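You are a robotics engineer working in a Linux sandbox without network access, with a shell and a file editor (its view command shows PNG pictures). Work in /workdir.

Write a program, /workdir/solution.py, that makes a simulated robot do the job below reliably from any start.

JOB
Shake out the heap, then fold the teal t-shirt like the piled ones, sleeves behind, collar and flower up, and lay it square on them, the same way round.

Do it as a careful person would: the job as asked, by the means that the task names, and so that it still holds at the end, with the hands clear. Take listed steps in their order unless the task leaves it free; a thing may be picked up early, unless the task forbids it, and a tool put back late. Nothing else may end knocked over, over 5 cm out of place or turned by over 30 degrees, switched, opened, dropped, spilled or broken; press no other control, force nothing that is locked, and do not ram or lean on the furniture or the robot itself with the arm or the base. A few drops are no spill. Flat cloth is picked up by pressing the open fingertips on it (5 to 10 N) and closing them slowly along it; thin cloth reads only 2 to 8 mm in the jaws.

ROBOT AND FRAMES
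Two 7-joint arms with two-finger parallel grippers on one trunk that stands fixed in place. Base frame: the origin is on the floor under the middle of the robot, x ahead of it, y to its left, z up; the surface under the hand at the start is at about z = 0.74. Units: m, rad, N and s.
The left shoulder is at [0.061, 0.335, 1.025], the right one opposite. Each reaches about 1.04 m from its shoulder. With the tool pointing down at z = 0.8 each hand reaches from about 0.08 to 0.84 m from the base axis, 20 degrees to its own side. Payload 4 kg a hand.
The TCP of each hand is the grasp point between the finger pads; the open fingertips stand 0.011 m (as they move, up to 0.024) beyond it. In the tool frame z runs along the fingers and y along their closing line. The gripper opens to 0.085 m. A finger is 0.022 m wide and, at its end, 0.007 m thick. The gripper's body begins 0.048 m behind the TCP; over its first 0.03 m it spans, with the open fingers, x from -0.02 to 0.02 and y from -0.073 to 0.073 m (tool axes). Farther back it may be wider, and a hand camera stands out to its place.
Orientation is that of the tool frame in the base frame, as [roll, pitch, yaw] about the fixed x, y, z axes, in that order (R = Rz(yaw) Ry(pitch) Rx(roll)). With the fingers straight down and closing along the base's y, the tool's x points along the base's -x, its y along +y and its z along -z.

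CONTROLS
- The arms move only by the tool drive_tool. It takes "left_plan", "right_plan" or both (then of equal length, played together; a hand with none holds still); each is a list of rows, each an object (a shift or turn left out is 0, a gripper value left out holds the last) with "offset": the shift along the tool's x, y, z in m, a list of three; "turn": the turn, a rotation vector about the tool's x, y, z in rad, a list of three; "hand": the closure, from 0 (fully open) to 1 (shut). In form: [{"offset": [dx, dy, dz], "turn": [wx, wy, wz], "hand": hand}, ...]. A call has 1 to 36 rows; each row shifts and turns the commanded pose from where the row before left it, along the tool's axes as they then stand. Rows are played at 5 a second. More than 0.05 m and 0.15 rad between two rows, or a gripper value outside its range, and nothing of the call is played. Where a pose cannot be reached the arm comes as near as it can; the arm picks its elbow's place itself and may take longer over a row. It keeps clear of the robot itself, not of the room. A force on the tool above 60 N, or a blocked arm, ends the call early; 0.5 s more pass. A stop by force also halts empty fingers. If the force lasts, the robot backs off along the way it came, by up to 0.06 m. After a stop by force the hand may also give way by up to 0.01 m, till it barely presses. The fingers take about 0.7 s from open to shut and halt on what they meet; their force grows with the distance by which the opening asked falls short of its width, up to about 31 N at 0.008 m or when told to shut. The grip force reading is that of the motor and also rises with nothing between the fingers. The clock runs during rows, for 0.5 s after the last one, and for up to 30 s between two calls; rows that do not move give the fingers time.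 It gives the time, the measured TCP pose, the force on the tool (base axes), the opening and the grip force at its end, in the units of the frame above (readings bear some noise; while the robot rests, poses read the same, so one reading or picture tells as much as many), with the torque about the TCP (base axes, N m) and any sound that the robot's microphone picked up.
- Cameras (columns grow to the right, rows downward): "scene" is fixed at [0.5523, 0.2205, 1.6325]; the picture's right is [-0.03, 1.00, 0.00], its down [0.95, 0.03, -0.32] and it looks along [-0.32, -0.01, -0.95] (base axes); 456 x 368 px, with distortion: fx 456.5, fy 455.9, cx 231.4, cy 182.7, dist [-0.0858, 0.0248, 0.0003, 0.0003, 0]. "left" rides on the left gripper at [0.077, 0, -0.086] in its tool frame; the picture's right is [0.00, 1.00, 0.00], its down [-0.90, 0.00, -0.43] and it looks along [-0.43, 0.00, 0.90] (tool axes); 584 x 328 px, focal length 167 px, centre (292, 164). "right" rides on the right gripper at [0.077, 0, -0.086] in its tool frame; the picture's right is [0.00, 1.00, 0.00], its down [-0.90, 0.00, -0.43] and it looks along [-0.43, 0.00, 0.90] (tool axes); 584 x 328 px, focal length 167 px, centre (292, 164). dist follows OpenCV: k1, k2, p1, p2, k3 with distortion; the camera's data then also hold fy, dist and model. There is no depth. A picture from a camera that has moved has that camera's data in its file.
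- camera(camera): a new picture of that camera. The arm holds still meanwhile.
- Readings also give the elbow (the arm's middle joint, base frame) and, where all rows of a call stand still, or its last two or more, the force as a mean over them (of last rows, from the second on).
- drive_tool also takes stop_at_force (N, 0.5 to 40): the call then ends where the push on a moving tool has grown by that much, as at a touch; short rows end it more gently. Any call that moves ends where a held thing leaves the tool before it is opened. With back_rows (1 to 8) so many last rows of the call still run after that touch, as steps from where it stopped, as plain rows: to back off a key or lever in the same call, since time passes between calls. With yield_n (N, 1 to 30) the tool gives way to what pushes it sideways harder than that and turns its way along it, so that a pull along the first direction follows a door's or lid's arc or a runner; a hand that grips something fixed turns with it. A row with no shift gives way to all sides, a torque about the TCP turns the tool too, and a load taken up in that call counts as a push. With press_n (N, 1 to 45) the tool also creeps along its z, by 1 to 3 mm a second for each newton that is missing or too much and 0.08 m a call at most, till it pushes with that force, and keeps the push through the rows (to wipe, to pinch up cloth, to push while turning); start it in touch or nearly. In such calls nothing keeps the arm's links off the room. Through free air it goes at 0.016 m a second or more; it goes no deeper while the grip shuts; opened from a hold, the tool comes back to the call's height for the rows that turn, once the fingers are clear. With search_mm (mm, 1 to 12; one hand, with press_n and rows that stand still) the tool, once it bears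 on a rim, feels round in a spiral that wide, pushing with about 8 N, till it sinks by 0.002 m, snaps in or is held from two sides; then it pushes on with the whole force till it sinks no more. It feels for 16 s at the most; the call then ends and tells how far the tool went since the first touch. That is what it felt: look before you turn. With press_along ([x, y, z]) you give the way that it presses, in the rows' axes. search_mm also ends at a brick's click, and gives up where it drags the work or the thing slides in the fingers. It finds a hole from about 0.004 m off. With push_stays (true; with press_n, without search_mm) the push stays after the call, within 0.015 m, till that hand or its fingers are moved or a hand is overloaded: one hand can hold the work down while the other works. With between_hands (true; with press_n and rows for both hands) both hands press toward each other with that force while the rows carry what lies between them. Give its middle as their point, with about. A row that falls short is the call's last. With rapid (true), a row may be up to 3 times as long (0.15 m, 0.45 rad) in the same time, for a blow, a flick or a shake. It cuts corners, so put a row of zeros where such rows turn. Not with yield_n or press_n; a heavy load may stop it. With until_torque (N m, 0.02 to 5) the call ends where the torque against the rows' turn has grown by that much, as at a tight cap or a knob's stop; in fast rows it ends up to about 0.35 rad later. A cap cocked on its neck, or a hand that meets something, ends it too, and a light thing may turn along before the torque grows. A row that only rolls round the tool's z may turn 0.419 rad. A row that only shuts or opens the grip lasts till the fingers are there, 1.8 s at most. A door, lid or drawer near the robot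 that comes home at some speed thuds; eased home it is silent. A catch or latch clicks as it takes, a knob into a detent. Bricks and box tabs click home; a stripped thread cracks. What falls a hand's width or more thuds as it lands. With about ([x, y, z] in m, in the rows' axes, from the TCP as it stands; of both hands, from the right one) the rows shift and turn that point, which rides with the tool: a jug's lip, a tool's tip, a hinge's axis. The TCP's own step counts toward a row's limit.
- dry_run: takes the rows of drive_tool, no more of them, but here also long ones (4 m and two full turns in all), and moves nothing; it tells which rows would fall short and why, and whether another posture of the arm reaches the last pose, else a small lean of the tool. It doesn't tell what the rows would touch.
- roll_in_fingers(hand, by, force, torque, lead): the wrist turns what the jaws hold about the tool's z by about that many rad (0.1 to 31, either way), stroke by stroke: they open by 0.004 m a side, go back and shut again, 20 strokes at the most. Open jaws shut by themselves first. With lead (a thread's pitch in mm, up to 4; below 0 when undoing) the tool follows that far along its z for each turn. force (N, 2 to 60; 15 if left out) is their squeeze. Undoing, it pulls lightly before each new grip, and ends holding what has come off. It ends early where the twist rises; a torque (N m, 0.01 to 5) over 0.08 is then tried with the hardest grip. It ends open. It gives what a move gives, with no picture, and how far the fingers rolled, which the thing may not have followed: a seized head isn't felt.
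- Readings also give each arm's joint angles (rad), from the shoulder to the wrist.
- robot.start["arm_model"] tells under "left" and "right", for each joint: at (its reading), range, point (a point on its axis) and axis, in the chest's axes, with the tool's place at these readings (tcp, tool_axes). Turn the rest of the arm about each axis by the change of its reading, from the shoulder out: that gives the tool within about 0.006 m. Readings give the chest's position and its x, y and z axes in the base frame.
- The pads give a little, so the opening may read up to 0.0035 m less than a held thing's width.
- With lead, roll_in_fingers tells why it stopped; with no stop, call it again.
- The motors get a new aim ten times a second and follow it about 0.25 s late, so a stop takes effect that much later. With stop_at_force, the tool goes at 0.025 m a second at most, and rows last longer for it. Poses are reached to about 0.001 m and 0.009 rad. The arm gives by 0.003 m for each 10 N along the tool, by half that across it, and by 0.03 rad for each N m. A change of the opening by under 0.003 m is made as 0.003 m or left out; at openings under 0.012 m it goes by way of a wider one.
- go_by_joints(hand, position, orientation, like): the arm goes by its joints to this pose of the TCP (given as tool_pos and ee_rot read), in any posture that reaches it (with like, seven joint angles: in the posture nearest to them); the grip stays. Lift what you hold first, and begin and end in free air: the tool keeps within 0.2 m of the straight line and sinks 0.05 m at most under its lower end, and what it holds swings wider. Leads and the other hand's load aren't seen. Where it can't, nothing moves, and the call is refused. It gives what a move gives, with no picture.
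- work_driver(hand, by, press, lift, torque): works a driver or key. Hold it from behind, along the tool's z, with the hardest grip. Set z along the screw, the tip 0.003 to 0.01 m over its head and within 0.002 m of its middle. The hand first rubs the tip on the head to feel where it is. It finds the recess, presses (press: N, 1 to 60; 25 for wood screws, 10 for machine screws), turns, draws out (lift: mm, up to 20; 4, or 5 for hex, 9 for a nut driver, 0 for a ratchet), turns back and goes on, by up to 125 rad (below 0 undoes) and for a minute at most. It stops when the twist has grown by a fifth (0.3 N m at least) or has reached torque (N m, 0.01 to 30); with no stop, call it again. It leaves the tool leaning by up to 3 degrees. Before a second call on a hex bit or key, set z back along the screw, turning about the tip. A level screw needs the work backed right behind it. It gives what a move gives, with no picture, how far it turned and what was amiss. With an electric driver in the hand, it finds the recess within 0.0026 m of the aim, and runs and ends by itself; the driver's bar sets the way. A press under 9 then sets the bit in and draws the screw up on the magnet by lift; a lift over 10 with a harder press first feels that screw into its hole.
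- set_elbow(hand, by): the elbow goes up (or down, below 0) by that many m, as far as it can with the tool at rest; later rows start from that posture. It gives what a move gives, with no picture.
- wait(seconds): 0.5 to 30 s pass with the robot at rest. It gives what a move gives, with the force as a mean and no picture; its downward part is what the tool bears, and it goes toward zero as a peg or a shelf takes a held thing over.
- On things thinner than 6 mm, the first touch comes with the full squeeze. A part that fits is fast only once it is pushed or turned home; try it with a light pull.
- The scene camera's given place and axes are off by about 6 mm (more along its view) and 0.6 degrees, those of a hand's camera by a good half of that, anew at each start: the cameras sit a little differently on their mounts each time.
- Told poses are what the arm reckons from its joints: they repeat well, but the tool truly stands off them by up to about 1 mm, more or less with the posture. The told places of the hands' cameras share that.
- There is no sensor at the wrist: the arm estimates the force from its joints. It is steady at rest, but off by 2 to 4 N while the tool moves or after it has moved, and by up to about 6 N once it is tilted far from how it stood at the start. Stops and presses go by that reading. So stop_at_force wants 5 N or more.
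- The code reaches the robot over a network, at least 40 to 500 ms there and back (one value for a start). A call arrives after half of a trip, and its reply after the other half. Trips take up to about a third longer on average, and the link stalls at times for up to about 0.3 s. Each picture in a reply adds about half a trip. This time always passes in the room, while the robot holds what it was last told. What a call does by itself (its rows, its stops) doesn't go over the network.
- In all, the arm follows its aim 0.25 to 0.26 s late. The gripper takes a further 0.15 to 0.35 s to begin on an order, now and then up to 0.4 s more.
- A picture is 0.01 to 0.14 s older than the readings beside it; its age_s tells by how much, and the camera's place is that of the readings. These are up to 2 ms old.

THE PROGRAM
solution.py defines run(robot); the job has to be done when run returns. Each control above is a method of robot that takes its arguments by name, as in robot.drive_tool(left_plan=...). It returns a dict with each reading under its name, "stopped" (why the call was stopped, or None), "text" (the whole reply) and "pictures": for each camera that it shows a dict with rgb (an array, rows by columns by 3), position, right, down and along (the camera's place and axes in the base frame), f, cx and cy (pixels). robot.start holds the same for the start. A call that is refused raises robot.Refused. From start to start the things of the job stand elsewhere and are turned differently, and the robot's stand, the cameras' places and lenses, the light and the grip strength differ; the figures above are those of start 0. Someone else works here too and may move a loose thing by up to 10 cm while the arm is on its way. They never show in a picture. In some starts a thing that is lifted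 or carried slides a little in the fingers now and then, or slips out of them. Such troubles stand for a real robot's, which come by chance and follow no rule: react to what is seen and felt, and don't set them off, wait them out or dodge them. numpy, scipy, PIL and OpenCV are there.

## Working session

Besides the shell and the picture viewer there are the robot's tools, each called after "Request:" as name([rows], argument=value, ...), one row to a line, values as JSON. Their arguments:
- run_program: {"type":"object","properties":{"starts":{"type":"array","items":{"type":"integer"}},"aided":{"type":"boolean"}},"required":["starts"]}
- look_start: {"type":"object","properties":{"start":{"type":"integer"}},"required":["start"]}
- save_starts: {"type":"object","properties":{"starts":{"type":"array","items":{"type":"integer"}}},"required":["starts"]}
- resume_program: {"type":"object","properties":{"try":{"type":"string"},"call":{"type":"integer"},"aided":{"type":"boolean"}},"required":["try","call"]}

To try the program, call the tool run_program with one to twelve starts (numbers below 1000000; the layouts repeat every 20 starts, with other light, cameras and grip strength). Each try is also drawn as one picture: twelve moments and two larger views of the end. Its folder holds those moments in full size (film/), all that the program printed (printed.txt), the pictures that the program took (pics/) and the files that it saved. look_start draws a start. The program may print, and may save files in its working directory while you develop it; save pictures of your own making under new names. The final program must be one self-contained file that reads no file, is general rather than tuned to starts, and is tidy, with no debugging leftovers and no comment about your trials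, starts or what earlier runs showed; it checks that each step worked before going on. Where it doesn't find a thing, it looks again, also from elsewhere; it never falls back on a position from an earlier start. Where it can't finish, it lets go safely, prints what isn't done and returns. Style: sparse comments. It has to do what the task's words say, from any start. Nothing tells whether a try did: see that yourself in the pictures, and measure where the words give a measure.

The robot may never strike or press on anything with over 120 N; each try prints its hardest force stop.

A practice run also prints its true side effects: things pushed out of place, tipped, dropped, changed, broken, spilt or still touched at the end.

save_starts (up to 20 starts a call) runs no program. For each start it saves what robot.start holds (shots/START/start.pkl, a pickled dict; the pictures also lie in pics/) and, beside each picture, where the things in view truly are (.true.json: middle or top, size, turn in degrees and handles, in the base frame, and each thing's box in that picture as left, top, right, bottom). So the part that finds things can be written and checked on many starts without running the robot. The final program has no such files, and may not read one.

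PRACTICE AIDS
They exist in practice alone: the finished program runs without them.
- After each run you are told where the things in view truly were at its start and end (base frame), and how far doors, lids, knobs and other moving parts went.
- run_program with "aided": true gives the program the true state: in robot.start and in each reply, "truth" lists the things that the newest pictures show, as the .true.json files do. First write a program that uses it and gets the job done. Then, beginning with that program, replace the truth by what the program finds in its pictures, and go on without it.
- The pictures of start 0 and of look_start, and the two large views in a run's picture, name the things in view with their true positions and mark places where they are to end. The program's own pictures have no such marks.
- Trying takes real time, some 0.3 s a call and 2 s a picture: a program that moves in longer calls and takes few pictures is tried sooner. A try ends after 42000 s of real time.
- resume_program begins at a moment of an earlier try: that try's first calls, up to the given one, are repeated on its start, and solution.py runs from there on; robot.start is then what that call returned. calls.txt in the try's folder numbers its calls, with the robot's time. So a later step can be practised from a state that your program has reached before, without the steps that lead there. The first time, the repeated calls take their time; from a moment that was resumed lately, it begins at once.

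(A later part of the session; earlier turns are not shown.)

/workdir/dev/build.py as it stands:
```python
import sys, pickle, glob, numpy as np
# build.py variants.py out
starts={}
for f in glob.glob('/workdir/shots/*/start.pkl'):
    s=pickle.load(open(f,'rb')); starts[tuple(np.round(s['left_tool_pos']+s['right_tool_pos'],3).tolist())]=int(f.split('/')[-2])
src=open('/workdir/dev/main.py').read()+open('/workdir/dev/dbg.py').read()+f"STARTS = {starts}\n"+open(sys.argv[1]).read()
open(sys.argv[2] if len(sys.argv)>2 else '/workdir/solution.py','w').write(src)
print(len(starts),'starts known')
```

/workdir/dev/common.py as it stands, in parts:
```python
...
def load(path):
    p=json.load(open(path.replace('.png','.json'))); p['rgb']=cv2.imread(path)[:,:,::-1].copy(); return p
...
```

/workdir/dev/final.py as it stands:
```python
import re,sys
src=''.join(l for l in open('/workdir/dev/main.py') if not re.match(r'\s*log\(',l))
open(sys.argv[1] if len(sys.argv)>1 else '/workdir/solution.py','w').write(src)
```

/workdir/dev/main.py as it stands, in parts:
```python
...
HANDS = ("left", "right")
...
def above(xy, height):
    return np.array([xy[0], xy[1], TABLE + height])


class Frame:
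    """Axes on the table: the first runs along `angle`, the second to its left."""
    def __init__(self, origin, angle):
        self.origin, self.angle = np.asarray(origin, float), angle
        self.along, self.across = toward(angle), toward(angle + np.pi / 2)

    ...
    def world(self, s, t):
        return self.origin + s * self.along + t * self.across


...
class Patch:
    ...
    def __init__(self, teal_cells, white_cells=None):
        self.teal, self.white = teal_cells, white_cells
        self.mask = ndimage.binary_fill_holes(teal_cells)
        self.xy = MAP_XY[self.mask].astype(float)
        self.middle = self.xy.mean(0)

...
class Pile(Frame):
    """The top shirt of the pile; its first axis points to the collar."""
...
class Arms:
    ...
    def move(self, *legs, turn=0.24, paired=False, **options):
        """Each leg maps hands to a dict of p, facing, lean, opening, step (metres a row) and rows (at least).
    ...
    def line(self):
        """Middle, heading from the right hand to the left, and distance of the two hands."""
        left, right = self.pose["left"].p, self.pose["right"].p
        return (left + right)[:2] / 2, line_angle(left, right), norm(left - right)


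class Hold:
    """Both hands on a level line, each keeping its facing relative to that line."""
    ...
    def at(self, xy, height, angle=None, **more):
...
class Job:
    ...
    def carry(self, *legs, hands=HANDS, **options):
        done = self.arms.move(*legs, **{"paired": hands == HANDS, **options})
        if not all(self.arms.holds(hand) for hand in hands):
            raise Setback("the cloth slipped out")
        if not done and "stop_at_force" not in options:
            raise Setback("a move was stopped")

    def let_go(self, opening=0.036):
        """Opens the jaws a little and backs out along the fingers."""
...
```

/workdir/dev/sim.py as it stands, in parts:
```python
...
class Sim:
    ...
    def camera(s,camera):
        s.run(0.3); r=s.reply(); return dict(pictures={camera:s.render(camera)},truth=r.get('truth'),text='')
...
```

```bash
cd /workdir; for d in runs/017_start{154,156,159,142}; do echo "=== $d"; grep -A2 -E "\[place" $d/log.txt | grep -v -E "^--|camera|measure_pile|look_over" | tail -n 26 | cut -c1-200; done
```

```text
=== runs/017_start154
      r p=[0.326, -0.216, 1.04] err=[-1, 0, 0],0.01 F=[-0.5, -1.5, -0.3] w=0.0851 g=0.1 q=[0.5, -0.2, -0.0, 2.1, 0.2, 1.0, -0.6] e=[-0.01, -0.38, 1.44]
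# pile [0.397, -0.217] 1.701 0.214 0.181 0.047
82 t=192.7 rt=2750 [place] drive_tool left_plan=4 right_plan=4 rapid=True
      l p=[0.464, 0.29, 1.166] err=[-1, 0, 1],0.01 F=[2.1, -0.2, -2.0] w=0.0848 g=0.1 q=[0.0, 0.2, -0.1, 1.3, 0.0, 1.6, -0.1] e=[0.12, 0.33, 1.44]
      r p=[0.43, -0.082, 1.041] err=[0, -2, 1],0.00 F=[-0.1, -0.2, -0.3] w=0.0851 g=0.1 q=[0.6, 0.3, -0.0, 1.5, -0.0, 1.2, -0.6] e=[0.16, -0.27, 1.43]
83 t=195.6 rt=2759 [place/pinch] drive_tool left_plan=7 right_plan=7 rapid=True
      l p=[0.613, 0.255, 0.877] err=[-1, -1, 1],0.00 F=[2.2, -1.7, -0.4] w=0.0459 g=0.0 q=[0.1, 0.9, -0.1, 1.0, 0.0, 1.4, -0.1] e=[0.39, 0.31, 1.29]
      r p=[0.471, 0.255, 0.877] err=[2, -1, 1],0.01 F=[-0.6, -0.2, -0.3] w=0.0465 g=0.1 q=[1.0, 1.1, 0.0, 0.7, 0.2, 1.3, -1.1] e=[0.25, -0.02, 1.23]
# drift left [0.004, -0.0] 0.017
# drift right [-0.0, 0.004] 0.013
86 t=204.9 rt=3056 [place/pinch] drive_tool left_plan=8 right_plan=8
      l p=[0.616, 0.255, 0.773] err=[-1, -1, 0],0.01 F=[0.3, -1.1, 0.7] w=0.0076 g=16.8 q=[0.1, 1.0, -0.1, 1.1, 0.0, 1.2, -0.1] e=[0.42, 0.3, 1.24]
      r p=[0.471, 0.26, 0.774] err=[2, 0, 1],0.01 F=[0.0, -0.3, 0.4] w=0.0073 g=20.1 q=[1.1, 1.2, 0.0, 0.8, 0.2, 1.1, -1.1] e=[0.26, 0.0, 1.19]
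87 t=210.7 rt=3237 [place] drive_tool left_plan=24 right_plan=24
      l p=[0.544, -0.138, 1.039] err=[-3, -1, 0],0.01 F=[1.2, -1.0, -0.6] w=0.0073 g=14.4 q=[0.7, 0.9, -0.1, 0.6, -0.1, 1.5, -2.3] e=[0.31, 0.14, 1.3]
      r p=[0.551, -0.287, 1.04] err=[0, -1, 0],0.00 F=[0.1, 0.1, 0.5] w=0.0069 g=18.6 q=[-0.3, 0.5, -0.4, 1.3, -0.0, 1.4, 1.5] e=[0.25, -0.4, 1.4]
88 t=213.5 rt=3340 [place] drive_tool left_plan=11 right_plan=11
      l p=[0.323, -0.148, 0.852] err=[-2, 1, 1],0.00 F=[1.2, -1.9, -0.6] w=0.0073 g=13.4 q=[0.9, 0.6, -0.1, 1.7, -0.1, 0.7, -2.6] e=[0.21, 0.13, 1.36]
      r p=[0.329, -0.297, 0.85] err=[0, 0, 0],0.01 F=[0.2, 0.8, 0.5] w=0.0069 g=18.9 q=[-0.5, 0.3, -0.5, 2.3, -0.1, 0.5, 1.7] e=[0.18, -0.41, 1.42]
89 t=215.1 rt=3399 [place/let_go] drive_tool left_plan=3 right_plan=3
      l p=[0.322, -0.134, 0.91] err=[-2, 2, 1],0.00 F=[2.0, -0.5, -0.4] w=0.0363 g=0.0 q=[0.9, 0.5, -0.1, 1.6, -0.1, 0.8, -2.5] e=[0.19, 0.16, 1.39]
      r p=[0.329, -0.31, 0.909] err=[0, 0, 0],0.01 F=[-1.2, -0.8, -0.6] w=0.0356 g=0.1 q=[-0.7, 0.2, -0.6, 2.2, -0.2, 0.8, 1.8] e=[0.11, -0.38, 1.44]
90 t=218.2 rt=3418 [place] drive_tool left_plan=8 right_plan=8 rapid=True
      l p=[0.466, 0.29, 1.164] err=[1, 0, -1],0.01 F=[2.3, 0.1, 0.1] w=0.0363 g=0.0 q=[0.3, 0.2, 0.3, 1.3, -0.0, 1.6, -1.7] e=[0.12, 0.32, 1.44]
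      r p=[0.33, -0.36, 1.009] err=[0, 0, 0],0.01 F=[0.2, -0.4, -0.8] w=0.0356 g=0.2 q=[-0.6, -0.0, -0.5, 2.0, -0.0, 1.2, 1.7] e=[0.04, -0.33, 1.45]
=== runs/017_start156
      r p=[0.354, -0.151, 1.039] err=[0, 0, -1],0.00 F=[2.2, 1.3, -1.3] w=0.0849 g=0.1 q=[0.6, -0.1, -0.1, 2.0, 0.2, 1.0, -0.8] e=[0.04, -0.35, 1.44]
# pile [0.424, -0.151] -5.667 0.215 0.18 0.04
115 t=334.7 rt=4957 [place] drive_tool left_plan=3 right_plan=3 rapid=True
      l p=[0.465, 0.29, 1.164] err=[0, 0, 0],0.00 F=[1.3, -1.3, 1.3] w=0.0852 g=0.0 q=[-0.2, 0.2, -0.4, 1.3, 0.1, 1.6, -0.2] e=[0.13, 0.35, 1.44]
      r p=[0.43, -0.08, 1.04] err=[0, 1, 0],0.00 F=[1.3, 0.8, -1.5] w=0.0849 g=0.1 q=[0.6, 0.3, -0.0, 1.5, -0.0, 1.2, -0.6] e=[0.16, -0.27, 1.43]
116 t=338.0 rt=4967 [place/pinch] drive_tool left_plan=7 right_plan=7 rapid=True
      l p=[0.626, 0.26, 0.877] err=[0, 0, 0],0.01 F=[-0.2, -0.7, 0.0] w=0.0465 g=0.2 q=[-0.0, 1.0, -0.4, 0.9, 0.3, 1.5, -0.2] e=[0.4, 0.34, 1.27]
      r p=[0.471, 0.274, 0.877] err=[-1, 0, 1],0.00 F=[1.3, 1.6, -2.0] w=0.0459 g=0.0 q=[1.1, 1.1, 0.0, 0.6, 0.2, 1.3, -1.2] e=[0.25, -0.0, 1.21]
# drift left [0.002, -0.004] 0.029
# drift right [-0.0, -0.0] 0.014
119 t=348.8 rt=5222 [place/pinch] drive_tool left_plan=8 right_plan=8
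      l p=[0.628, 0.256, 0.774] err=[1, 0, 1],0.01 F=[-0.7, -0.9, 2.7] w=0.0081 g=14.8 q=[-0.0, 1.1, -0.4, 1.0, 0.3, 1.3, -0.2] e=[0.43, 0.35, 1.22]
      r p=[0.471, 0.274, 0.773] err=[-1, 0, 0],0.00 F=[0.9, 1.5, -0.3] w=0.0075 g=19.3 q=[1.1, 1.2, 0.0, 0.6, 0.2, 1.2, -1.2] e=[0.26, 0.02, 1.16]
120 t=354.5 rt=5373 [place] drive_tool left_plan=23 right_plan=23
      l p=[0.582, -0.088, 1.036] err=[-1, 0, 0],0.01 F=[0.5, -0.8, 0.0] w=0.0072 g=13.3 q=[0.5, 0.9, -0.2, 0.5, -0.0, 1.6, -2.1] e=[0.34, 0.17, 1.29]
      r p=[0.568, -0.244, 1.035] err=[0, 0, -1],0.00 F=[-0.6, 1.5, -2.1] w=0.0069 g=17.3 q=[-0.2, 0.5, -0.5, 1.3, 0.0, 1.3, 1.3] e=[0.26, -0.38, 1.39]
121 t=357.8 rt=5476 [place] drive_tool left_plan=11 right_plan=11
      l p=[0.359, -0.069, 0.842] err=[-1, 1, 0],0.01 F=[-2.3, -1.0, 2.3] w=0.0075 g=12.8 q=[0.7, 0.6, -0.2, 1.8, -0.0, 0.6, -2.3] e=[0.25, 0.19, 1.37]
      r p=[0.344, -0.225, 0.842] err=[-1, 1, -1],0.00 F=[0.7, 1.9, -0.5] w=0.0069 g=16.9 q=[-0.3, 0.4, -0.5, 2.3, -0.1, 0.4, 1.3] e=[0.21, -0.38, 1.42]
122 t=360.3 rt=5540 [place/let_go] drive_tool left_plan=3 right_plan=3
      l p=[0.36, -0.056, 0.902] err=[-1, 1, 0],0.01 F=[1.7, -2.7, 1.6] w=0.0363 g=0.0 q=[0.6, 0.5, -0.3, 1.7, -0.0, 0.8, -2.3] e=[0.23, 0.22, 1.4]
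      r p=[0.342, -0.238, 0.901] err=[-1, 1, -1],0.00 F=[0.6, 0.0, -1.9] w=0.0357 g=0.1 q=[-0.4, 0.2, -0.6, 2.2, -0.1, 0.7, 1.4] e=[0.14, -0.37, 1.44]
123 t=363.0 rt=5551 [place] drive_tool left_plan=7 right_plan=7 rapid=True
      l p=[0.464, 0.291, 1.166] err=[-1, 1, 1],0.01 F=[-1.2, -1.9, 1.0] w=0.0363 g=0.1 q=[0.1, 0.1, 0.1, 1.3, 0.0, 1.6, -1.6] e=[0.12, 0.33, 1.44]
      r p=[0.343, -0.288, 1.001] err=[0, 0, -1],0.00 F=[0.4, 1.0, -2.0] w=0.0357 g=0.1 q=[-0.4, 0.0, -0.6, 2.0, 0.0, 1.1, 1.3] e=[0.06, -0.34, 1.45]
=== runs/017_start159
      r p=[0.347, -0.226, 1.039] err=[-1, 2, -1],0.01 F=[0.7, 1.3, -0.4] w=0.0849 g=0.0 q=[0.5, -0.2, 0.0, 2.1, 0.2, 1.0, -0.6] e=[-0.0, -0.37, 1.44]
# pile [0.417, -0.228] -6.371 0.216 0.18 0.05
84 t=216.7 rt=3100 [place] drive_tool left_plan=4 right_plan=4 rapid=True
      l p=[0.465, 0.291, 1.164] err=[0, 1, -1],0.01 F=[-0.8, -0.3, -0.1] w=0.0849 g=0.1 q=[0.1, 0.2, -0.0, 1.3, 0.0, 1.6, -0.1] e=[0.12, 0.33, 1.44]
      r p=[0.429, -0.08, 1.041] err=[-1, 0, 1],0.01 F=[-0.5, 0.3, -0.2] w=0.0849 g=0.0 q=[0.6, 0.3, 0.0, 1.5, -0.0, 1.2, -0.6] e=[0.16, -0.27, 1.43]
85 t=219.6 rt=3108 [place/pinch] drive_tool left_plan=7 right_plan=7 rapid=True
      l p=[0.603, 0.232, 0.876] err=[0, 0, 0],0.01 F=[0.2, 0.2, 0.0] w=0.046 g=0.0 q=[0.2, 0.9, -0.0, 1.1, 0.0, 1.4, -0.1] e=[0.38, 0.28, 1.29]
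      r p=[0.458, 0.247, 0.878] err=[0, 1, 2],0.00 F=[0.4, 0.1, -0.8] w=0.046 g=0.1 q=[1.1, 1.0, 0.0, 0.7, 0.2, 1.3, -1.2] e=[0.24, -0.02, 1.24]
# drift left [-0.0, -0.0] 0.023
# drift right [0.002, 0.002] 0.019
88 t=228.2 rt=3446 [place/pinch] drive_tool left_plan=8 right_plan=8
      l p=[0.604, 0.232, 0.774] err=[0, 0, 0],0.01 F=[-0.3, 0.5, 0.7] w=0.008 g=14.5 q=[0.2, 1.0, -0.0, 1.1, 0.0, 1.2, -0.1] e=[0.41, 0.28, 1.25]
      r p=[0.461, 0.249, 0.774] err=[1, 0, 1],0.01 F=[1.1, 0.2, 1.7] w=0.0064 g=27.3 q=[1.1, 1.1, 0.1, 0.8, 0.2, 1.1, -1.2] e=[0.25, 0.0, 1.2]
89 t=234.5 rt=3627 [place] drive_tool left_plan=24 right_plan=24
      l p=[0.575, -0.174, 1.052] err=[-2, 0, -1],0.00 F=[-1.0, 0.1, -0.6] w=0.0071 g=10.5 q=[0.6, 0.9, -0.2, 0.6, -0.1, 1.4, -2.2] e=[0.32, 0.14, 1.3]
      r p=[0.561, -0.318, 1.055] err=[0, -1, 1],0.01 F=[1.0, 0.4, -0.3] w=0.0055 g=44.1 q=[-0.3, 0.5, -0.4, 1.3, -0.1, 1.4, 1.5] e=[0.24, -0.4, 1.4]
90 t=237.4 rt=3714 [place] drive_tool left_plan=11 right_plan=11
      l p=[0.347, -0.151, 0.852] err=[-2, 1, -1],0.00 F=[0.4, 0.2, 1.7] w=0.0071 g=10.4 q=[0.9, 0.7, -0.2, 1.6, -0.1, 0.7, -2.4] e=[0.24, 0.13, 1.35]
      r p=[0.333, -0.295, 0.854] err=[1, 0, 1],0.01 F=[-0.7, 1.3, 0.4] w=0.0055 g=44.0 q=[-0.5, 0.3, -0.5, 2.3, -0.2, 0.5, 1.7] e=[0.17, -0.4, 1.43]
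91 t=239.8 rt=3762 [place/let_go] drive_tool left_plan=3 right_plan=3
      l p=[0.349, -0.138, 0.911] err=[-1, 1, 0],0.00 F=[-0.7, -0.8, 0.1] w=0.0361 g=0.0 q=[0.8, 0.6, -0.2, 1.5, -0.1, 0.9, -2.4] e=[0.22, 0.16, 1.38]
      r p=[0.331, -0.308, 0.91] err=[0, 1, -1],0.01 F=[0.5, 0.2, -1.0] w=0.0363 g=0.1 q=[-0.6, 0.2, -0.5, 2.3, -0.2, 0.8, 1.8] e=[0.11, -0.37, 1.44]
92 t=242.9 rt=3770 [place] drive_tool left_plan=8 right_plan=8 rapid=True
      l p=[0.465, 0.29, 1.164] err=[0, -1, -1],0.01 F=[0.2, -0.2, 0.9] w=0.0361 g=0.0 q=[0.2, 0.2, 0.2, 1.3, -0.0, 1.6, -1.5] e=[0.12, 0.32, 1.44]
      r p=[0.331, -0.358, 1.01] err=[-1, 0, -2],0.00 F=[0.0, -0.1, 0.0] w=0.0363 g=0.0 q=[-0.6, -0.0, -0.4, 2.0, -0.0, 1.2, 1.6] e=[0.04, -0.33, 1.45]
=== runs/017_start142
      r p=[0.378, -0.302, 1.039] err=[0, 1, -1],0.00 F=[-1.5, -0.4, -3.1] w=0.085 g=0.1 q=[0.3, -0.2, 0.2, 2.1, 0.1, 0.9, -0.2] e=[-0.0, -0.36, 1.44]
# pile [0.448, -0.302] 3.197 0.215 0.18 0.046
82 t=196.4 rt=2871 [place] drive_tool left_plan=5 right_plan=5 rapid=True
      l p=[0.466, 0.289, 1.165] err=[1, -1, 0],0.00 F=[-0.6, -1.3, 0.9] w=0.0853 g=0.0 q=[0.1, 0.2, -0.0, 1.3, 0.0, 1.6, -0.1] e=[0.13, 0.33, 1.44]
      r p=[0.43, -0.081, 1.04] err=[0, -1, 0],0.00 F=[-2.1, 2.3, -2.8] w=0.085 g=0.0 q=[0.5, 0.3, -0.0, 1.5, 0.0, 1.2, -0.6] e=[0.16, -0.27, 1.43]
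83 t=199.4 rt=2880 [place/pinch] drive_tool left_plan=7 right_plan=7 rapid=True
      l p=[0.606, 0.264, 0.876] err=[-1, 0, 0],0.01 F=[-0.2, 0.6, 0.9] w=0.0461 g=0.0 q=[0.1, 0.9, -0.0, 1.1, -0.0, 1.4, -0.1] e=[0.38, 0.3, 1.29]
      r p=[0.463, 0.263, 0.876] err=[1, -1, 0],0.01 F=[-0.5, -0.3, -1.0] w=0.0461 g=0.0 q=[1.1, 1.1, 0.0, 0.6, 0.2, 1.3, -1.1] e=[0.25, -0.01, 1.22]
# drift left [-0.004, -0.004] 0.023
# drift right [0.006, -0.004] 0.02
86 t=208.4 rt=3166 [place/pinch] drive_tool left_plan=8 right_plan=8
      l p=[0.601, 0.262, 0.774] err=[-1, 2, 0],0.00 F=[-0.6, 0.8, 1.9] w=0.0079 g=43.3 q=[0.1, 1.0, -0.0, 1.2, -0.0, 1.2, -0.1] e=[0.41, 0.3, 1.25]
      r p=[0.47, 0.26, 0.774] err=[2, 0, 1],0.01 F=[-0.5, 0.7, -0.4] w=0.0072 g=16.4 q=[1.1, 1.2, 0.0, 0.8, 0.2, 1.1, -1.1] e=[0.25, 0.0, 1.19]
87 t=215.4 rt=3422 [place] drive_tool left_plan=26 right_plan=26
      l p=[0.595, -0.225, 1.057] err=[-1, 1, -3],0.01 F=[0.1, 0.6, 0.4] w=0.0076 g=40.0 q=[0.8, 0.9, 0.1, 0.6, -0.2, 1.2, -2.3] e=[0.3, 0.11, 1.29]
      r p=[0.603, -0.36, 1.058] err=[-1, 1, -1],0.00 F=[-1.2, 0.0, -0.1] w=0.0068 g=15.2 q=[-0.4, 0.6, -0.4, 1.0, 0.0, 1.6, 1.6] e=[0.29, -0.43, 1.36]
88 t=219.1 rt=3548 [place] drive_tool left_plan=11 right_plan=11
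      l p=[0.362, -0.241, 0.846] err=[-1, 2, -3],0.01 F=[1.1, 1.3, 1.0] w=0.0076 g=40.6 q=[1.1, 0.8, 0.1, 1.2, -0.2, 0.9, -2.5] e=[0.22, 0.06, 1.3]
      r p=[0.371, -0.376, 0.849] err=[0, 1, -1],0.00 F=[-0.2, 0.1, -1.2] w=0.0068 g=15.6 q=[-0.7, 0.4, -0.5, 2.2, -0.0, 0.7, 1.9] e=[0.19, -0.45, 1.41]
89 t=221.1 rt=3605 [place/let_go] drive_tool left_plan=3 right_plan=3
      l p=[0.362, -0.228, 0.905] err=[-1, 2, -3],0.01 F=[0.6, -0.6, 1.5] w=0.0364 g=0.0 q=[1.1, 0.8, 0.1, 1.2, -0.2, 1.0, -2.5] e=[0.2, 0.08, 1.33]
      r p=[0.372, -0.389, 0.908] err=[0, 1, 0],0.01 F=[-0.7, 0.2, -2.0] w=0.036 g=0.0 q=[-0.8, 0.3, -0.5, 2.1, -0.1, 0.9, 2.0] e=[0.15, -0.43, 1.42]
90 t=224.5 rt=3624 [place] drive_tool left_plan=9 right_plan=9 rapid=True
      l p=[0.465, 0.29, 1.165] err=[0, 1, 0],0.01 F=[1.3, 0.3, -0.2] w=0.0364 g=0.1 q=[0.4, 0.2, 0.4, 1.3, -0.0, 1.6, -1.7] e=[0.12, 0.31, 1.44]
      r p=[0.371, -0.44, 1.007] err=[-1, 0, 0],0.00 F=[0.2, 0.4, -2.4] w=0.036 g=0.0 q=[-0.8, 0.1, -0.5, 1.9, 0.1, 1.2, 1.9] e=[0.09, -0.37, 1.44]
```

```bash
cd /workdir; grep -n "DROP\b" runs/013_start101/solution.py | head -5; tail -3 runs/013_start101/solution.py; for d in 013_start101 013_start103 011_start110; do grep -E "\[place.*camera" runs/$d/log.txt | cut -c1-70; done; cat dev/sheet.py
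```

```text
914:        end = DROP[0] - packet.length / 2
916:                   hold.at(pile.world(end + 0.04, -0.004), pile.height + DROP[1] + 0.018, step=0.04),
917:                   hold.at(pile.world(end, -0.004), pile.height + DROP[1], step=0.02))
1046:SWEEP, NARROW, PLACE_JAWS, DROP = 0.004, 0.014, 0.046, (0.025, 0.062)
1068:VARIANTS = {"all": dict(real=13000), 100: dict(), 101: dict(DROP=(0.031, 0.075)), 103: dict(DROP=(0.021, 0.054)),
STARTS = {(0.396, 0.465, 1.112, 0.376, 0.002, 1.073): 3, (0.381, 0.498, 1.114, 0.375, 0.024, 1.04): 8, (0.374, 0.512, 1.018, 0.375, 0.021, 1.072): 5, (0.452, 0.511, 1.046, 0.376, 0.0, 1.004): 17, (0.396, 0.486, 1.112, 0.376, 0.001, 1.102): 9, (0.396, 0.486, 1.115, 0.37, 0.073, 1.014): 2, (0.396, 0.472, 1.115, 0.374, 0.04, 1.062): 11, (0.399, 0.469, 1.115, 0.376, 0.017, 1.069): 13, (0.417, 0.468, 1.086, 0.375, 0.035, 1.053): 6, (0.416, 0.47, 1.099, 0.376, 0.01, 1.011): 14, (0.408, 0.476, 1.098, 0.369, 0.072, 1.082): 19, (0.42, 0.466, 1.108, 0.37, 0.072, 1.007): 119, (0.414, 0.471, 1.115, 0.373, 0.052, 1.024): 100, (0.4, 0.483, 1.112, 0.451, 0.089, 1.058): 117, (0.387, 0.455, 1.114, 0.372, 0.056, 0.985): 118, (0.338, 0.47, 1.072, 0.376, 0.018, 1.092): 103, (0.436, 0.451, 1.073, 0.372, 0.054, 1.009): 111, (0.435, 0.451, 1.112, 0.376, -0.0, 1.062): 7, (0.404, 0.48, 1.115, 0.371, 0.064, 1.024): 0, (0.333, 0.498, 1.086, 0.371, 0.064, 1.009): 116, (0.362, 0.512, 1.064, 0.374, 0.045, 1.072): 115, (0.422, 0.463, 1.114, 0.374, 0.038, 0.985): 110, (0.382, 0.496, 1.114, 0.376, 0.03, 1.008): 10, (0.482, 0.51, 1.046, 0.373, 0.05, 1.027): 18, (0.457, 0.493, 1.036, 0.374, 0.043, 1.099): 15, (0.458, 0.553, 1.079, 0.372, 0.05, 1.014): 12, (0.374, 0.563, 1.071, 0.376, 0.007, 1.076): 107, (0.328, 0.504, 1.01, 0.376, 0.013, 1.098): 16, (0.414, 0.471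, 1.112, 0.375, 0.037, 1.08): 114, (0.371, 0.505, 1.006, 0.373, 0.054, 1.079): 4, (0.39, 0.488, 1.115, 0.374, 0.043, 1.078): 101, (0.333, 0.494, 1.067, 0.374, 0.043, 1.071): 1}
VARIANTS = {"all": dict(real=13000), 100: dict(), 101: dict(DROP=(0.031, 0.075)), 103: dict(DROP=(0.021, 0.054)),
            107: dict(PLACE_JAWS=0.052), 114: dict(DROP=(0.031, 0.075), PLACE_JAWS=0.052), 119: dict()}
116 t=214.1 rt=3996 [place/measure_pile/look_over] camera right own=[[
119 t=218.7 rt=4012 [place/pinch/drift] camera left own=[[0.559, 0.407
120 t=218.7 rt=4013 [place/pinch/drift] camera right own=[[0.559, 0.40
122 t=223.5 rt=4165 [place/pinch] camera left own=[[0.571, 0.394, 0.76
123 t=223.5 rt=4170 [place/pinch] camera right own=[[0.571, 0.394, 0.7
125 t=229.7 rt=4387 [place] camera scene own=[[0.554, -0.238, 0.835], 
126 t=229.7 rt=4392 [place] camera right own=[[0.553, -0.237, 0.835], 
128 t=233.2 rt=4566 [place] camera scene own=[[0.502, -0.225, 0.798], 
129 t=233.2 rt=4570 [place] camera right own=[[0.502, -0.225, 0.798], 
118 t=260.9 rt=4316 [place/measure_pile/look_over] camera right own=[[
121 t=266.2 rt=4341 [place/pinch/drift] camera left own=[[0.541, 0.439
122 t=266.2 rt=4343 [place/pinch/drift] camera right own=[[0.541, 0.43
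124 t=272.0 rt=4549 [place/pinch] camera left own=[[0.548, 0.424, 0.74
125 t=272.0 rt=4570 [place/pinch] camera right own=[[0.548, 0.424, 0.7
127 t=279.4 rt=4798 [place] camera scene own=[[0.56, -0.213, 0.847], [
128 t=279.4 rt=4810 [place] camera right own=[[0.56, -0.213, 0.847], [
130 t=284.0 rt=4936 [place] camera scene own=[[0.49, -0.199, 0.795], [
131 t=284.0 rt=4950 [place] camera right own=[[0.49, -0.199, 0.795], [
116 t=236.2 rt=4097 [place/measure_pile/look_over] camera right own=[[
119 t=241.2 rt=4119 [place/pinch/drift] camera left own=[[0.533, 0.424
120 t=241.2 rt=4121 [place/pinch/drift] camera right own=[[0.533, 0.42
import sys, glob, cv2, numpy as np, json, os
# sheet.py out cols scale files...
out, cols, sc = sys.argv[1], int(sys.argv[2]), float(sys.argv[3]); ims=[]
for f in sys.argv[4:]:
    im=cv2.imread(f); c=np.zeros((328,584,3),'u1')
    if im.shape[0]!=328: im=cv2.resize(im,(int(im.shape[1]*328/im.shape[0]),328),interpolation=cv2.INTER_AREA)
    c[:,:im.shape[1]]=im[:,:584]; c=cv2.resize(c,None,fx=sc,fy=sc,interpolation=cv2.INTER_AREA)
    try: tag=json.load(open(f.replace('.png','.json'))).get('tag','')
    except Exception: tag=''
    cv2.putText(c,f.split('start')[-1][:-4]+' '+tag,(2,12),0,0.42,(0,255,255),1); ims.append(c)
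while len(ims)%cols: ims.append(np.zeros_like(ims[0]))
cv2.imwrite(out,np.vstack([np.hstack(ims[i:i+cols]) for i in range(0,len(ims),cols)]))
```

```bash
cd /workdir; A=runs/013_start101; B=runs/013_start103; python3 dev/sheet.py /tmp/a.png 4 0.85 $A/c122_left.png $A/c123_right.png $A/c126_right.png $A/c129_right.png $B/c124_left.png $B/c125_right.png $B/c128_right.png $B/c131_right.png $A/c125_scene.png $A/c128_scene.png $B/c127_scene.png $B/c130_scene.png; grep -A2 -E "^(121|124|127) " $A/log.txt | cut -c1-200;  grep -A2 -E "^(123|126|129) " $B/log.txt | cut -c1-200
```

```text
121 t=223.5 rt=4162 [place/pinch] drive_tool left_plan=8 right_plan=8
      l p=[0.618, 0.247, 0.774] err=[-1, 0, 1],0.00 F=[0.5, 0.5, 1.0] w=0.0084 g=17.1 q=[0.1, 1.0, -0.2, 1.1, 0.1, 1.3, -0.2] e=[0.42, 0.31, 1.24]
      r p=[0.475, 0.253, 0.775] err=[1, -1, 2],0.01 F=[0.2, -1.6, 1.3] w=0.0067 g=16.9 q=[1.0, 1.2, 0.0, 0.8, 0.2, 1.1, -1.2] e=[0.26, 0.0, 1.19]
--
124 t=229.7 rt=4384 [place] drive_tool left_plan=23 right_plan=23
      l p=[0.584, -0.195, 1.032] err=[0, 1, -1],0.00 F=[-0.7, -0.4, -0.1] w=0.0081 g=15.7 q=[0.7, 0.9, -0.1, 0.6, -0.1, 1.3, -2.1] e=[0.32, 0.13, 1.29]
      r p=[0.559, -0.342, 1.034] err=[0, -2, 1],0.00 F=[0.2, 0.2, -1.3] w=0.0059 g=15.6 q=[-0.4, 0.5, -0.4, 1.3, -0.0, 1.3, 1.5] e=[0.24, -0.41, 1.4]
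--
127 t=233.2 rt=4563 [place] drive_tool left_plan=10 right_plan=10
      l p=[0.362, -0.164, 0.857] err=[-1, 1, 0],0.00 F=[-0.2, -0.8, 0.2] w=0.0081 g=16.2 q=[0.8, 0.7, -0.2, 1.5, -0.1, 0.8, -2.3] e=[0.25, 0.13, 1.34]
      r p=[0.34, -0.308, 0.858] err=[0, 0, 0],0.00 F=[-1.8, -0.1, -1.0] w=0.0059 g=15.8 q=[-0.5, 0.3, -0.5, 2.3, -0.2, 0.5, 1.7] e=[0.16, -0.4, 1.43]
123 t=272.0 rt=4534 [place/pinch] drive_tool left_plan=8 right_plan=8
      l p=[0.605, 0.26, 0.773] err=[0, 0, 0],0.01 F=[0.2, 0.9, 1.8] w=0.0068 g=15.8 q=[0.1, 1.0, -0.1, 1.2, 0.0, 1.2, -0.1] e=[0.41, 0.31, 1.25]
      r p=[0.447, 0.268, 0.776] err=[-1, 0, 3],0.01 F=[0.0, 0.5, 0.7] w=0.0072 g=12.9 q=[1.1, 1.2, 0.0, 0.8, 0.2, 1.1, -1.2] e=[0.24, 0.01, 1.19]
--
126 t=279.4 rt=4790 [place] drive_tool left_plan=25 right_plan=25
      l p=[0.58, -0.179, 1.043] err=[2, 1, 0],0.01 F=[0.1, -1.5, -0.4] w=0.0065 g=15.1 q=[0.7, 0.9, 0.0, 0.5, -0.2, 1.4, -2.2] e=[0.31, 0.12, 1.29]
      r p=[0.569, -0.335, 1.044] err=[1, 1, 1],0.00 F=[-0.1, -1.6, 0.0] w=0.0068 g=11.3 q=[-0.3, 0.5, -0.4, 1.2, -0.0, 1.4, 1.6] e=[0.26, -0.41, 1.39]
--
129 t=284.0 rt=4923 [place] drive_tool left_plan=11 right_plan=11
      l p=[0.342, -0.169, 0.837] err=[1, 0, -1],0.00 F=[1.7, -1.2, 1.8] w=0.0065 g=15.1 q=[1.0, 0.7, 0.0, 1.6, -0.2, 0.7, -2.3] e=[0.22, 0.1, 1.34]
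      r p=[0.331, -0.325, 0.838] err=[0, 0, 0],0.00 F=[0.4, 0.2, 0.1] w=0.0068 g=11.6 q=[-0.6, 0.4, -0.4, 2.3, -0.1, 0.5, 1.8] e=[0.18, -0.42, 1.42]
```

View /tmp/a.png

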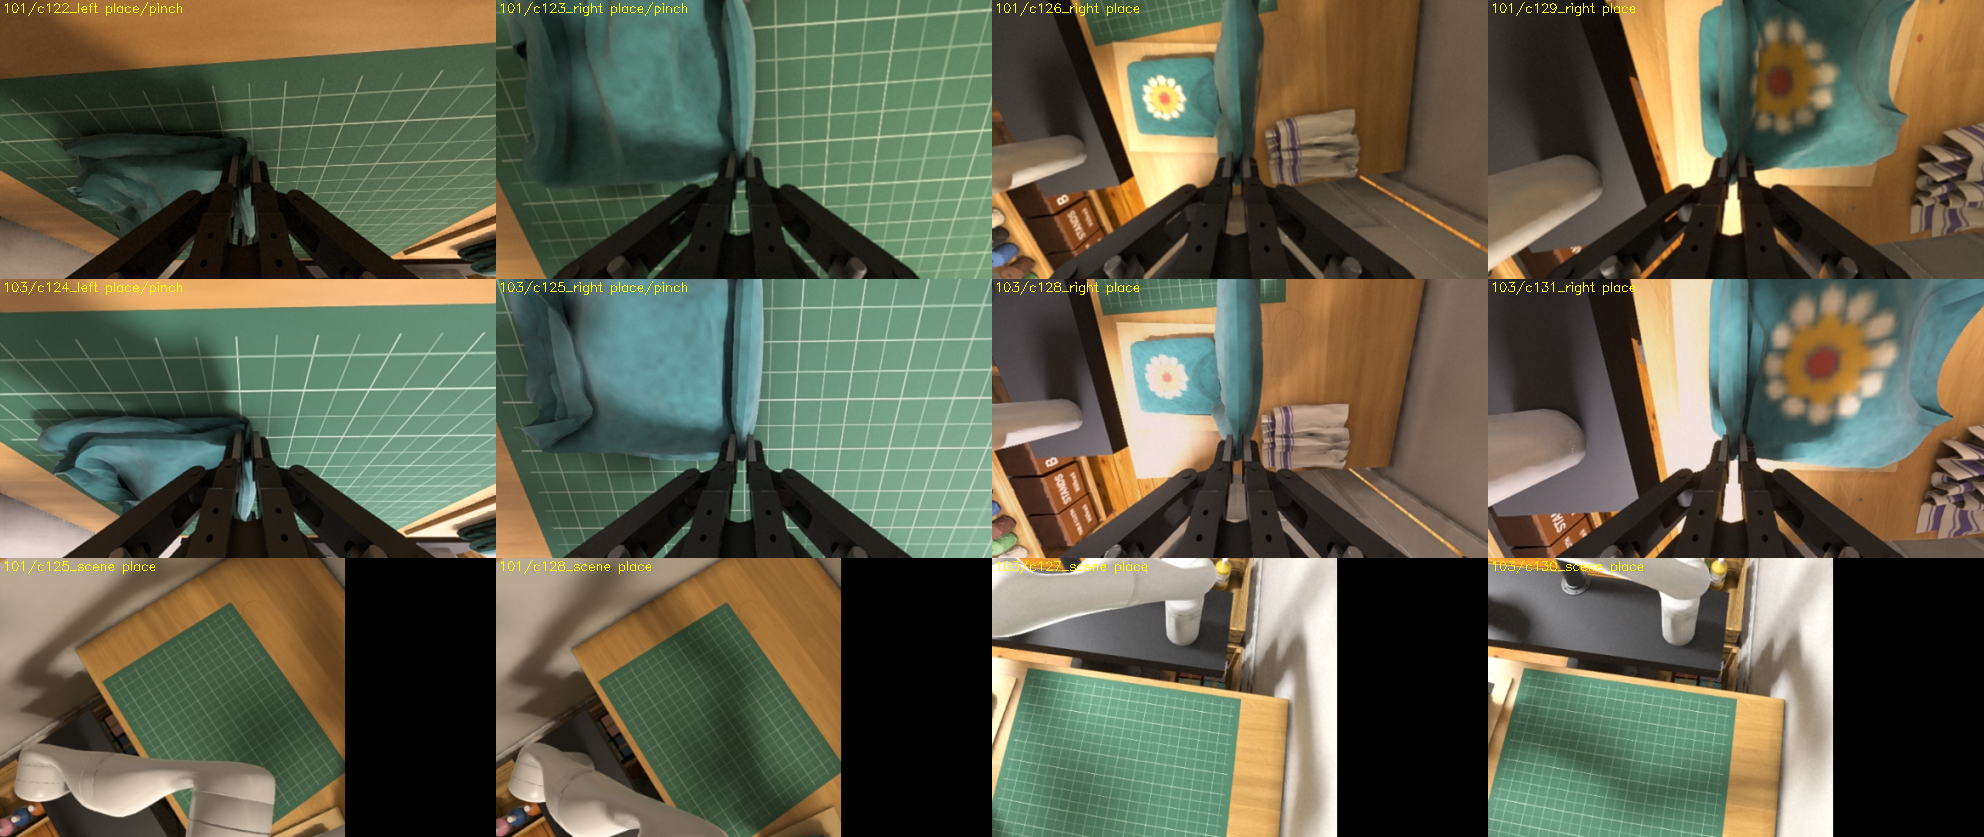

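```bash
cd /workdir; sed -n 70,95p runs/017_start154/calls.txt; grep -E "^(7[0-9]|8[0-9]) |^# folded" runs/017_start154/log.txt | cut -c1-250; grep -n "def place" -A26 dev/main.py; for d in runs/017*; do grep -E "camera left" $d/log.txt | grep survey | tail -4 | sed 's/.*open=/open=/' | tr '\n' ' '; echo; done
```

```text
70 167.5 s camera
71 170.4 s drive_tool
72 170.5 s camera
73 170.7 s camera
74 179.6 s drive_tool
75 183.5 s drive_tool
76 185.5 s drive_tool
77 188.7 s drive_tool
78 188.8 s camera
79 189.0 s camera
80 190.4 s drive_tool
81 190.5 s camera
82 192.7 s drive_tool
83 195.6 s drive_tool
84 195.7 s camera
85 195.9 s camera
86 204.9 s drive_tool
87 210.7 s drive_tool
88 213.5 s drive_tool
89 215.1 s drive_tool
90 218.2 s drive_tool
91 220.2 s drive_tool
92 220.3 s camera
93 223.2 s drive_tool
94 226.7 s go_by_joints
95 233.4 s go_by_joints
# folded 0.965 0.229 0.426 87.494 [0.506, 0.041] [0.224, 0.227, 0.231, 0.233, 0.236, 0.237, 0.239, 0.243, 0.291, 0.313, 0.32, 0.25, 0.214]
70 t=167.2 rt=2254 [fold/folded/survey] camera left own=[[0.535, 0.051, 0.761], [0.514, 0.042, 0.752], [0.551, 0.365, 0.773], [0.581, 0.406, 0.759]] neck=[0.543, 0.459, 0.745] open=0.47 top=0.782
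# folded 0.932 0.154 0.426 87.336 [0.532, 0.039] [0.147, 0.152, 0.153, 0.163, 0.162, 0.169, 0.171, 0.172, 0.171, 0.178, 0.181, 0.184, 0.179]
71 t=170.4 rt=2262 [fold/pinch] drive_tool left_plan=7 right_plan=7 rapid=True
72 t=170.4 rt=2264 [fold/pinch/drift] camera left own=[[0.535, 0.051, 0.761], [0.514, 0.042, 0.752], [0.551, 0.365, 0.773], [0.581, 0.406, 0.759]] neck=[0.543, 0.459, 0.745] open=0.47 top=0.782
73 t=170.4 rt=2265 [fold/pinch/drift] camera right own=[[0.535, 0.051, 0.761], [0.514, 0.042, 0.752], [0.551, 0.365, 0.773], [0.581, 0.406, 0.759]] neck=[0.543, 0.459, 0.745] open=0.47 top=0.782
74 t=179.6 rt=2478 [fold/pinch] drive_tool left_plan=8 right_plan=8
75 t=183.5 rt=2574 [fold/fold_over] drive_tool left_plan=16 right_plan=16
76 t=185.5 rt=2709 [fold/fold_over/let_go] drive_tool left_plan=3 right_plan=3
77 t=188.7 rt=2735 [fold/folded/survey] drive_tool left_plan=9 right_plan=9 rapid=True
78 t=188.7 rt=2737 [fold/folded/survey] camera right own=[[0.546, 0.42, 0.744], [0.537, 0.441, 0.754], [0.543, 0.359, 0.763], [0.577, 0.39, 0.747]] neck=[0.544, 0.445, 0.742] open=0.24 top=0.785
79 t=188.7 rt=2738 [fold/folded/survey] camera left own=[[0.546, 0.42, 0.744], [0.537, 0.441, 0.754], [0.543, 0.359, 0.763], [0.577, 0.39, 0.747]] neck=[0.544, 0.445, 0.742] open=0.24 top=0.785
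# folded 0.953 0.178 0.202 86.693 [0.54, 0.244] [0.173, 0.175, 0.181, 0.183, 0.181, 0.171]
80 t=190.4 rt=2742 [place/measure_pile/look_over] drive_tool right_plan=3 rapid=True
81 t=190.4 rt=2743 [place/measure_pile/look_over] camera right own=[[0.546, 0.42, 0.744], [0.537, 0.441, 0.754], [0.543, 0.359, 0.763], [0.577, 0.39, 0.747]] neck=[0.544, 0.445, 0.742] open=0.24 top=0.785
82 t=192.7 rt=2750 [place] drive_tool left_plan=4 right_plan=4 rapid=True
83 t=195.6 rt=2759 [place/pinch] drive_tool left_plan=7 right_plan=7 rapid=True
84 t=195.6 rt=2761 [place/pinch/drift] camera left own=[[0.546, 0.42, 0.744], [0.537, 0.441, 0.754], [0.543, 0.359, 0.763], [0.577, 0.39, 0.747]] neck=[0.544, 0.445, 0.742] open=0.24 top=0.785
85 t=195.6 rt=2763 [place/pinch/drift] camera right own=[[0.546, 0.42, 0.744], [0.537, 0.441, 0.754], [0.543, 0.359, 0.763], [0.577, 0.39, 0.747]] neck=[0.544, 0.445, 0.742] open=0.24 top=0.785
86 t=204.9 rt=3056 [place/pinch] drive_tool left_plan=8 right_plan=8
87 t=210.7 rt=3237 [place] drive_tool left_plan=24 right_plan=24
88 t=213.5 rt=3340 [place] drive_tool left_plan=11 right_plan=11
89 t=215.1 rt=3399 [place/let_go] drive_tool left_plan=3 right_plan=3
907:    def place(self, packet):
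908-        """Hangs the packet from its fold and lays it on the pile, turning it over, the collar first."""
909-        if not self.measure_pile(self.pile.origin, self.pile.height):
910-            self.find_pile()
911-        self.rest()
912-        pile = self.pile
913-        angle = pile.angle + np.pi / 2
914-        ends = {hand: pile.world(0, side * 0.07) for hand, side in SIDE.items()}
915-        self.pinch(self.end_grips(packet, ends, angle), layers=4)
916-        hold, middle = Hold(self.arms, 0.22), self.arms.line()[0]
917-        top = pile.height + packet.length + 0.05
918-        over, start = middle + 0.45 * packet.length * packet.along, pile.world(pile.length / 2 + 0.045, 0)
919-        self.over_pile = True
920-        self.carry(hold.at(middle + 0.03 * packet.along, 0.08, step=0.03), hold.at(over, top, step=0.045),
921-                   hold.at(start, top, angle, step=0.045), turn=0.14)
922-        end = 0.031 - packet.length / 2
923-        self.carry(hold.at(pile.world(pile.length / 2 + 0.028, -0.004), top - 0.05, step=0.03),
924-                   hold.at(pile.world(end + 0.04, -0.004), pile.height + 0.081, step=0.04),
925-                   hold.at(pile.world(end, -0.004), pile.height + 0.063, step=0.02))
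926-        self.let_go()
927-        self.arms.move({"left": dict(p=self.arms.pose["left"].p + (0, 0.08, 0.1)),
928-                        "right": dict(p=self.arms.pose["right"].p + (0, -0.05, 0.1))},
929-                       {"left": dict(p=REST["left"].p, lean=REST["left"].lean)})
930-
931-    def check_pile(self):
932-        pile = self.pile
933-        top = self.look_over(pile.origin, pile.height + 0.022)
open=0.91 top=0.763 open=0.66 top=0.766 open=0.48 top=0.784 open=0.25 top=0.79 
open=0.93 top=0.766 open=0.71 top=0.775 open=0.47 top=0.778 open=0.25 top=0.78 
open=0.95 top=0.766 open=0.72 top=0.771 open=0.49 top=0.774 open=0.25 top=0.784 
open=0.89 top=0.768 open=0.69 top=0.785 open=0.47 top=0.782 open=0.24 top=0.785 
open=0.9 top=0.782 open=0.7 top=0.779 open=0.5 top=0.783 open=0.25 top=0.792 
open=0.92 top=0.773 open=0.71 top=0.778 open=0.48 top=0.782 open=0.25 top=0.789 
```

```bash
cd /workdir; python3 - <<'E'
import sys; sys.path.insert(0,'dev')
from common import load
import glob
ns={}; exec(open('dev/main.py').read(),ns)
for c in ('left','right'): print(c,ns['mat_colour'](load(sorted(glob.glob(f'runs/017_start154/c*_{c}.png'))[0])))
E
cat > dev/x0.py <<'E'
def setup(job):
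    pile = Pile.__new__(Pile); Frame.__init__(pile, (0.397, -0.217), np.radians(1.701))
    pile.length, pile.width, pile.height, pile.flower = 0.214, 0.181, 0.047, pile.world(-0.027, 0.002)
    packet = Frame((0.54, 0.244), np.radians(86.693)); packet.length = 0.202
    job.pile = pile
    return pile, packet
def view(job):
    arms = job.arms
    arms.move({"left": dict(p=arms.pose["left"].p + (0, 0.08, 0.1)), "right": dict(p=arms.pose["right"].p + (0, -0.05, 0.1))},
              {"left": dict(p=np.array([0.45, 0.1, 1.05]))})
    arms.move({"right": dict(p=above(job.pile.origin - (0.07, 0.0), 0.30), facing=0.0, lean=(-0.3, 0.0))})
    job.robot.camera(camera="right")
def lift(job, pile, packet):
    angle = pile.angle + np.pi / 2
    hold, middle = Hold(job.arms, 0.22), job.arms.line()[0]
    top = pile.height + packet.length + 0.05
    over, start = middle + 0.45 * packet.length * packet.along, pile.world(pile.length / 2 + 0.045, 0)
    job.carry(hold.at(middle + 0.03 * packet.along, 0.08, step=0.03), hold.at(over, top, step=0.045),
              hold.at(start, top, angle, step=0.045), turn=0.14)
    return hold, top
def snap(job):
    for cam in HANDS: job.robot.camera(camera=cam)
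E
cat dev/x0.py > dev/x.py; cat >> dev/x.py <<'E'
def exp(job):
    pile, packet = setup(job); arms = job.arms
    hold, top = lift(job, pile, packet)
    snap(job)
    end = 0.031 - packet.length / 2
    job.carry(hold.at(pile.world(pile.length / 2 + 0.028, -0.004), top - 0.05, step=0.03),
              hold.at(pile.world(end + 0.04, -0.004), pile.height + 0.081, step=0.04),
              hold.at(pile.world(end, -0.004), pile.height + 0.063, step=0.02))
    snap(job)
    job.let_go()
    snap(job)
    view(job)
    for s, t in ((0.03, 0.0), (-0.03, 0.0)):
        xy = pile.world(s, t)
        arms.move({"right": dict(p=above(xy, 0.14), facing=0.0, lean=(0.0, 0.0), opening=0.07)})
        arms.move({"right": dict(p=above(xy, 0.07), lean=(0.0, 0.0), step=0.02)}, stop_at_force=6)
        arms.move({"right": dict(p=above(xy, 0.16), lean=(0.0, 0.0))})
        arms.move({"right": dict(p=above(job.pile.origin - (0.07, 0.0), 0.30), facing=0.0, lean=(-0.3, 0.0))})
        job.robot.camera(camera="right")
VARIANTS = {"all": dict(real=9000, blind=True, main=exp)}
E
python3 dev/build.py dev/x.py; python3 -m py_compile solution.py
```

```text
left (-0.13163277506828308, 0.4549415111541748)
right (-0.15079370141029358, 0.4313488006591797)
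32 starts known
```

Request:
resume_program(try="017_start154", call=86, aided=true)

```text
start 154: the program ran to its end; ended at 238 s after 22 calls; force stops 0; side effects: none; picture: runs/018_start154/film.png
truly, at the start (base frame, m): teal t-shirt middle [0.432, 0.317, 0.772], its own corners (two of the hem, then the upper outer ends) [[0.511, 0.321, 0.741], [0.439, 0.312, 0.741], [0.383, 0.415, 0.741], [0.487, 0.24, 0.741]], the middle of its top edge [0.348, 0.339, 0.745], 20% lying open; folded teal t-shirt middle [0.399, -0.221, 0.78], turned -89.0 degrees; folded teal t-shirt middle [0.398, -0.229, 0.759], turned -91.0 degrees; pile board middle [0.398, -0.226, 0.744], turned -90.0 degrees
truly, at the end (base frame, m): teal t-shirt middle [0.39, -0.222, 0.804], its own corners (two of the hem, then the upper outer ends) [[0.466, -0.206, 0.8], [0.481, -0.263, 0.797], [0.431, -0.234, 0.798], [0.444, -0.206, 0.81]], the middle of its top edge [0.513, -0.22, 0.793], 27% lying open; folded teal t-shirt middle [0.399, -0.221, 0.78], turned -89.0 degrees; folded teal t-shirt middle [0.398, -0.229, 0.759], turned -91.0 degrees; pile board middle [0.398, -0.226, 0.744], turned -90.0 degrees
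truly, parts that move: stock room door turns from 0 (shut) to 100 (open) degrees: 92 at the start, 92 to 92 on the way, 92 at the end; stock room door lever turns from 0 (shut) to 40 (open) degrees: -0 at the start, -0 to -0 on the way, -0 at the end
end: None
```

```bash
cd /workdir; ls runs/018_start154; grep -E "^[0-9]+ " runs/018_start154/log.txt | sed 's/own=.*neck/neck/' | cut -c1-170; (cd dev; python3 final.py); python3 dev/sheet.py /tmp/a.png 3 1.0 $(ls runs/018_start154/c*.png)
```

```text
c002_left.json
c002_left.png
c003_right.json
c003_right.png
c005_left.json
c005_left.png
c006_right.json
c006_right.png
c008_left.json
c008_left.png
c009_right.json
c009_right.png
c012_right.json
c012_right.png
c017_right.json
c017_right.png
c022_right.json
c022_right.png
calls.txt
film
film.png
log.txt
pics
printed.txt
solution.py
1 t=211.3 rt=211 [exp/lift] drive_tool left_plan=24 right_plan=24
2 t=211.3 rt=217 [exp/snap] camera left neck=[0.551, -0.21, 0.817] open=0.09 top=1.041
3 t=211.3 rt=223 [exp/snap] camera right neck=[0.554, -0.21, 0.817] open=0.09 top=1.041
4 t=215.2 rt=356 [exp] drive_tool left_plan=11 right_plan=11
5 t=215.2 rt=361 [exp/snap] camera left neck=[0.509, -0.22, 0.792] open=0.23 top=0.851
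6 t=215.2 rt=369 [exp/snap] camera right neck=[0.509, -0.22, 0.792] open=0.23 top=0.851
7 t=217.1 rt=437 [exp/let_go] drive_tool left_plan=3 right_plan=3
8 t=217.1 rt=442 [exp/snap] camera left neck=[0.51, -0.22, 0.792] open=0.26 top=0.832
9 t=217.1 rt=447 [exp/snap] camera right neck=[0.51, -0.22, 0.792] open=0.26 top=0.832
10 t=219.9 rt=455 [exp/view] drive_tool left_plan=5 right_plan=5 rapid=True
11 t=222.0 rt=461 [exp/view] drive_tool right_plan=7 rapid=True
12 t=222.0 rt=463 [exp/view] camera right neck=[0.51, -0.22, 0.792] open=0.26 top=0.832
13 t=223.9 rt=468 [exp] drive_tool right_plan=3 rapid=True
14 t=227.3 rt=525 [exp] drive_tool right_plan=4 stop_at_force=6 STOP stopped in row 4 (right hand): the force on the tool changed by as much as was asked; the commanded p
15 t=228.3 rt=544 [exp] drive_tool right_plan=2
16 t=229.8 rt=552 [exp] drive_tool right_plan=3 rapid=True
17 t=229.8 rt=554 [exp] camera right neck=[0.513, -0.22, 0.793] open=0.26 top=0.828
18 t=231.4 rt=559 [exp] drive_tool right_plan=3 rapid=True
19 t=235.0 rt=622 [exp] drive_tool right_plan=4 stop_at_force=6 STOP stopped in row 4 (right hand): the force on the tool changed by as much as was asked; the commanded p
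20 t=236.0 rt=654 [exp] drive_tool right_plan=2
21 t=237.3 rt=660 [exp] drive_tool right_plan=3
22 t=237.3 rt=661 [exp] camera right neck=[0.513, -0.22, 0.793] open=0.27 top=0.825
```

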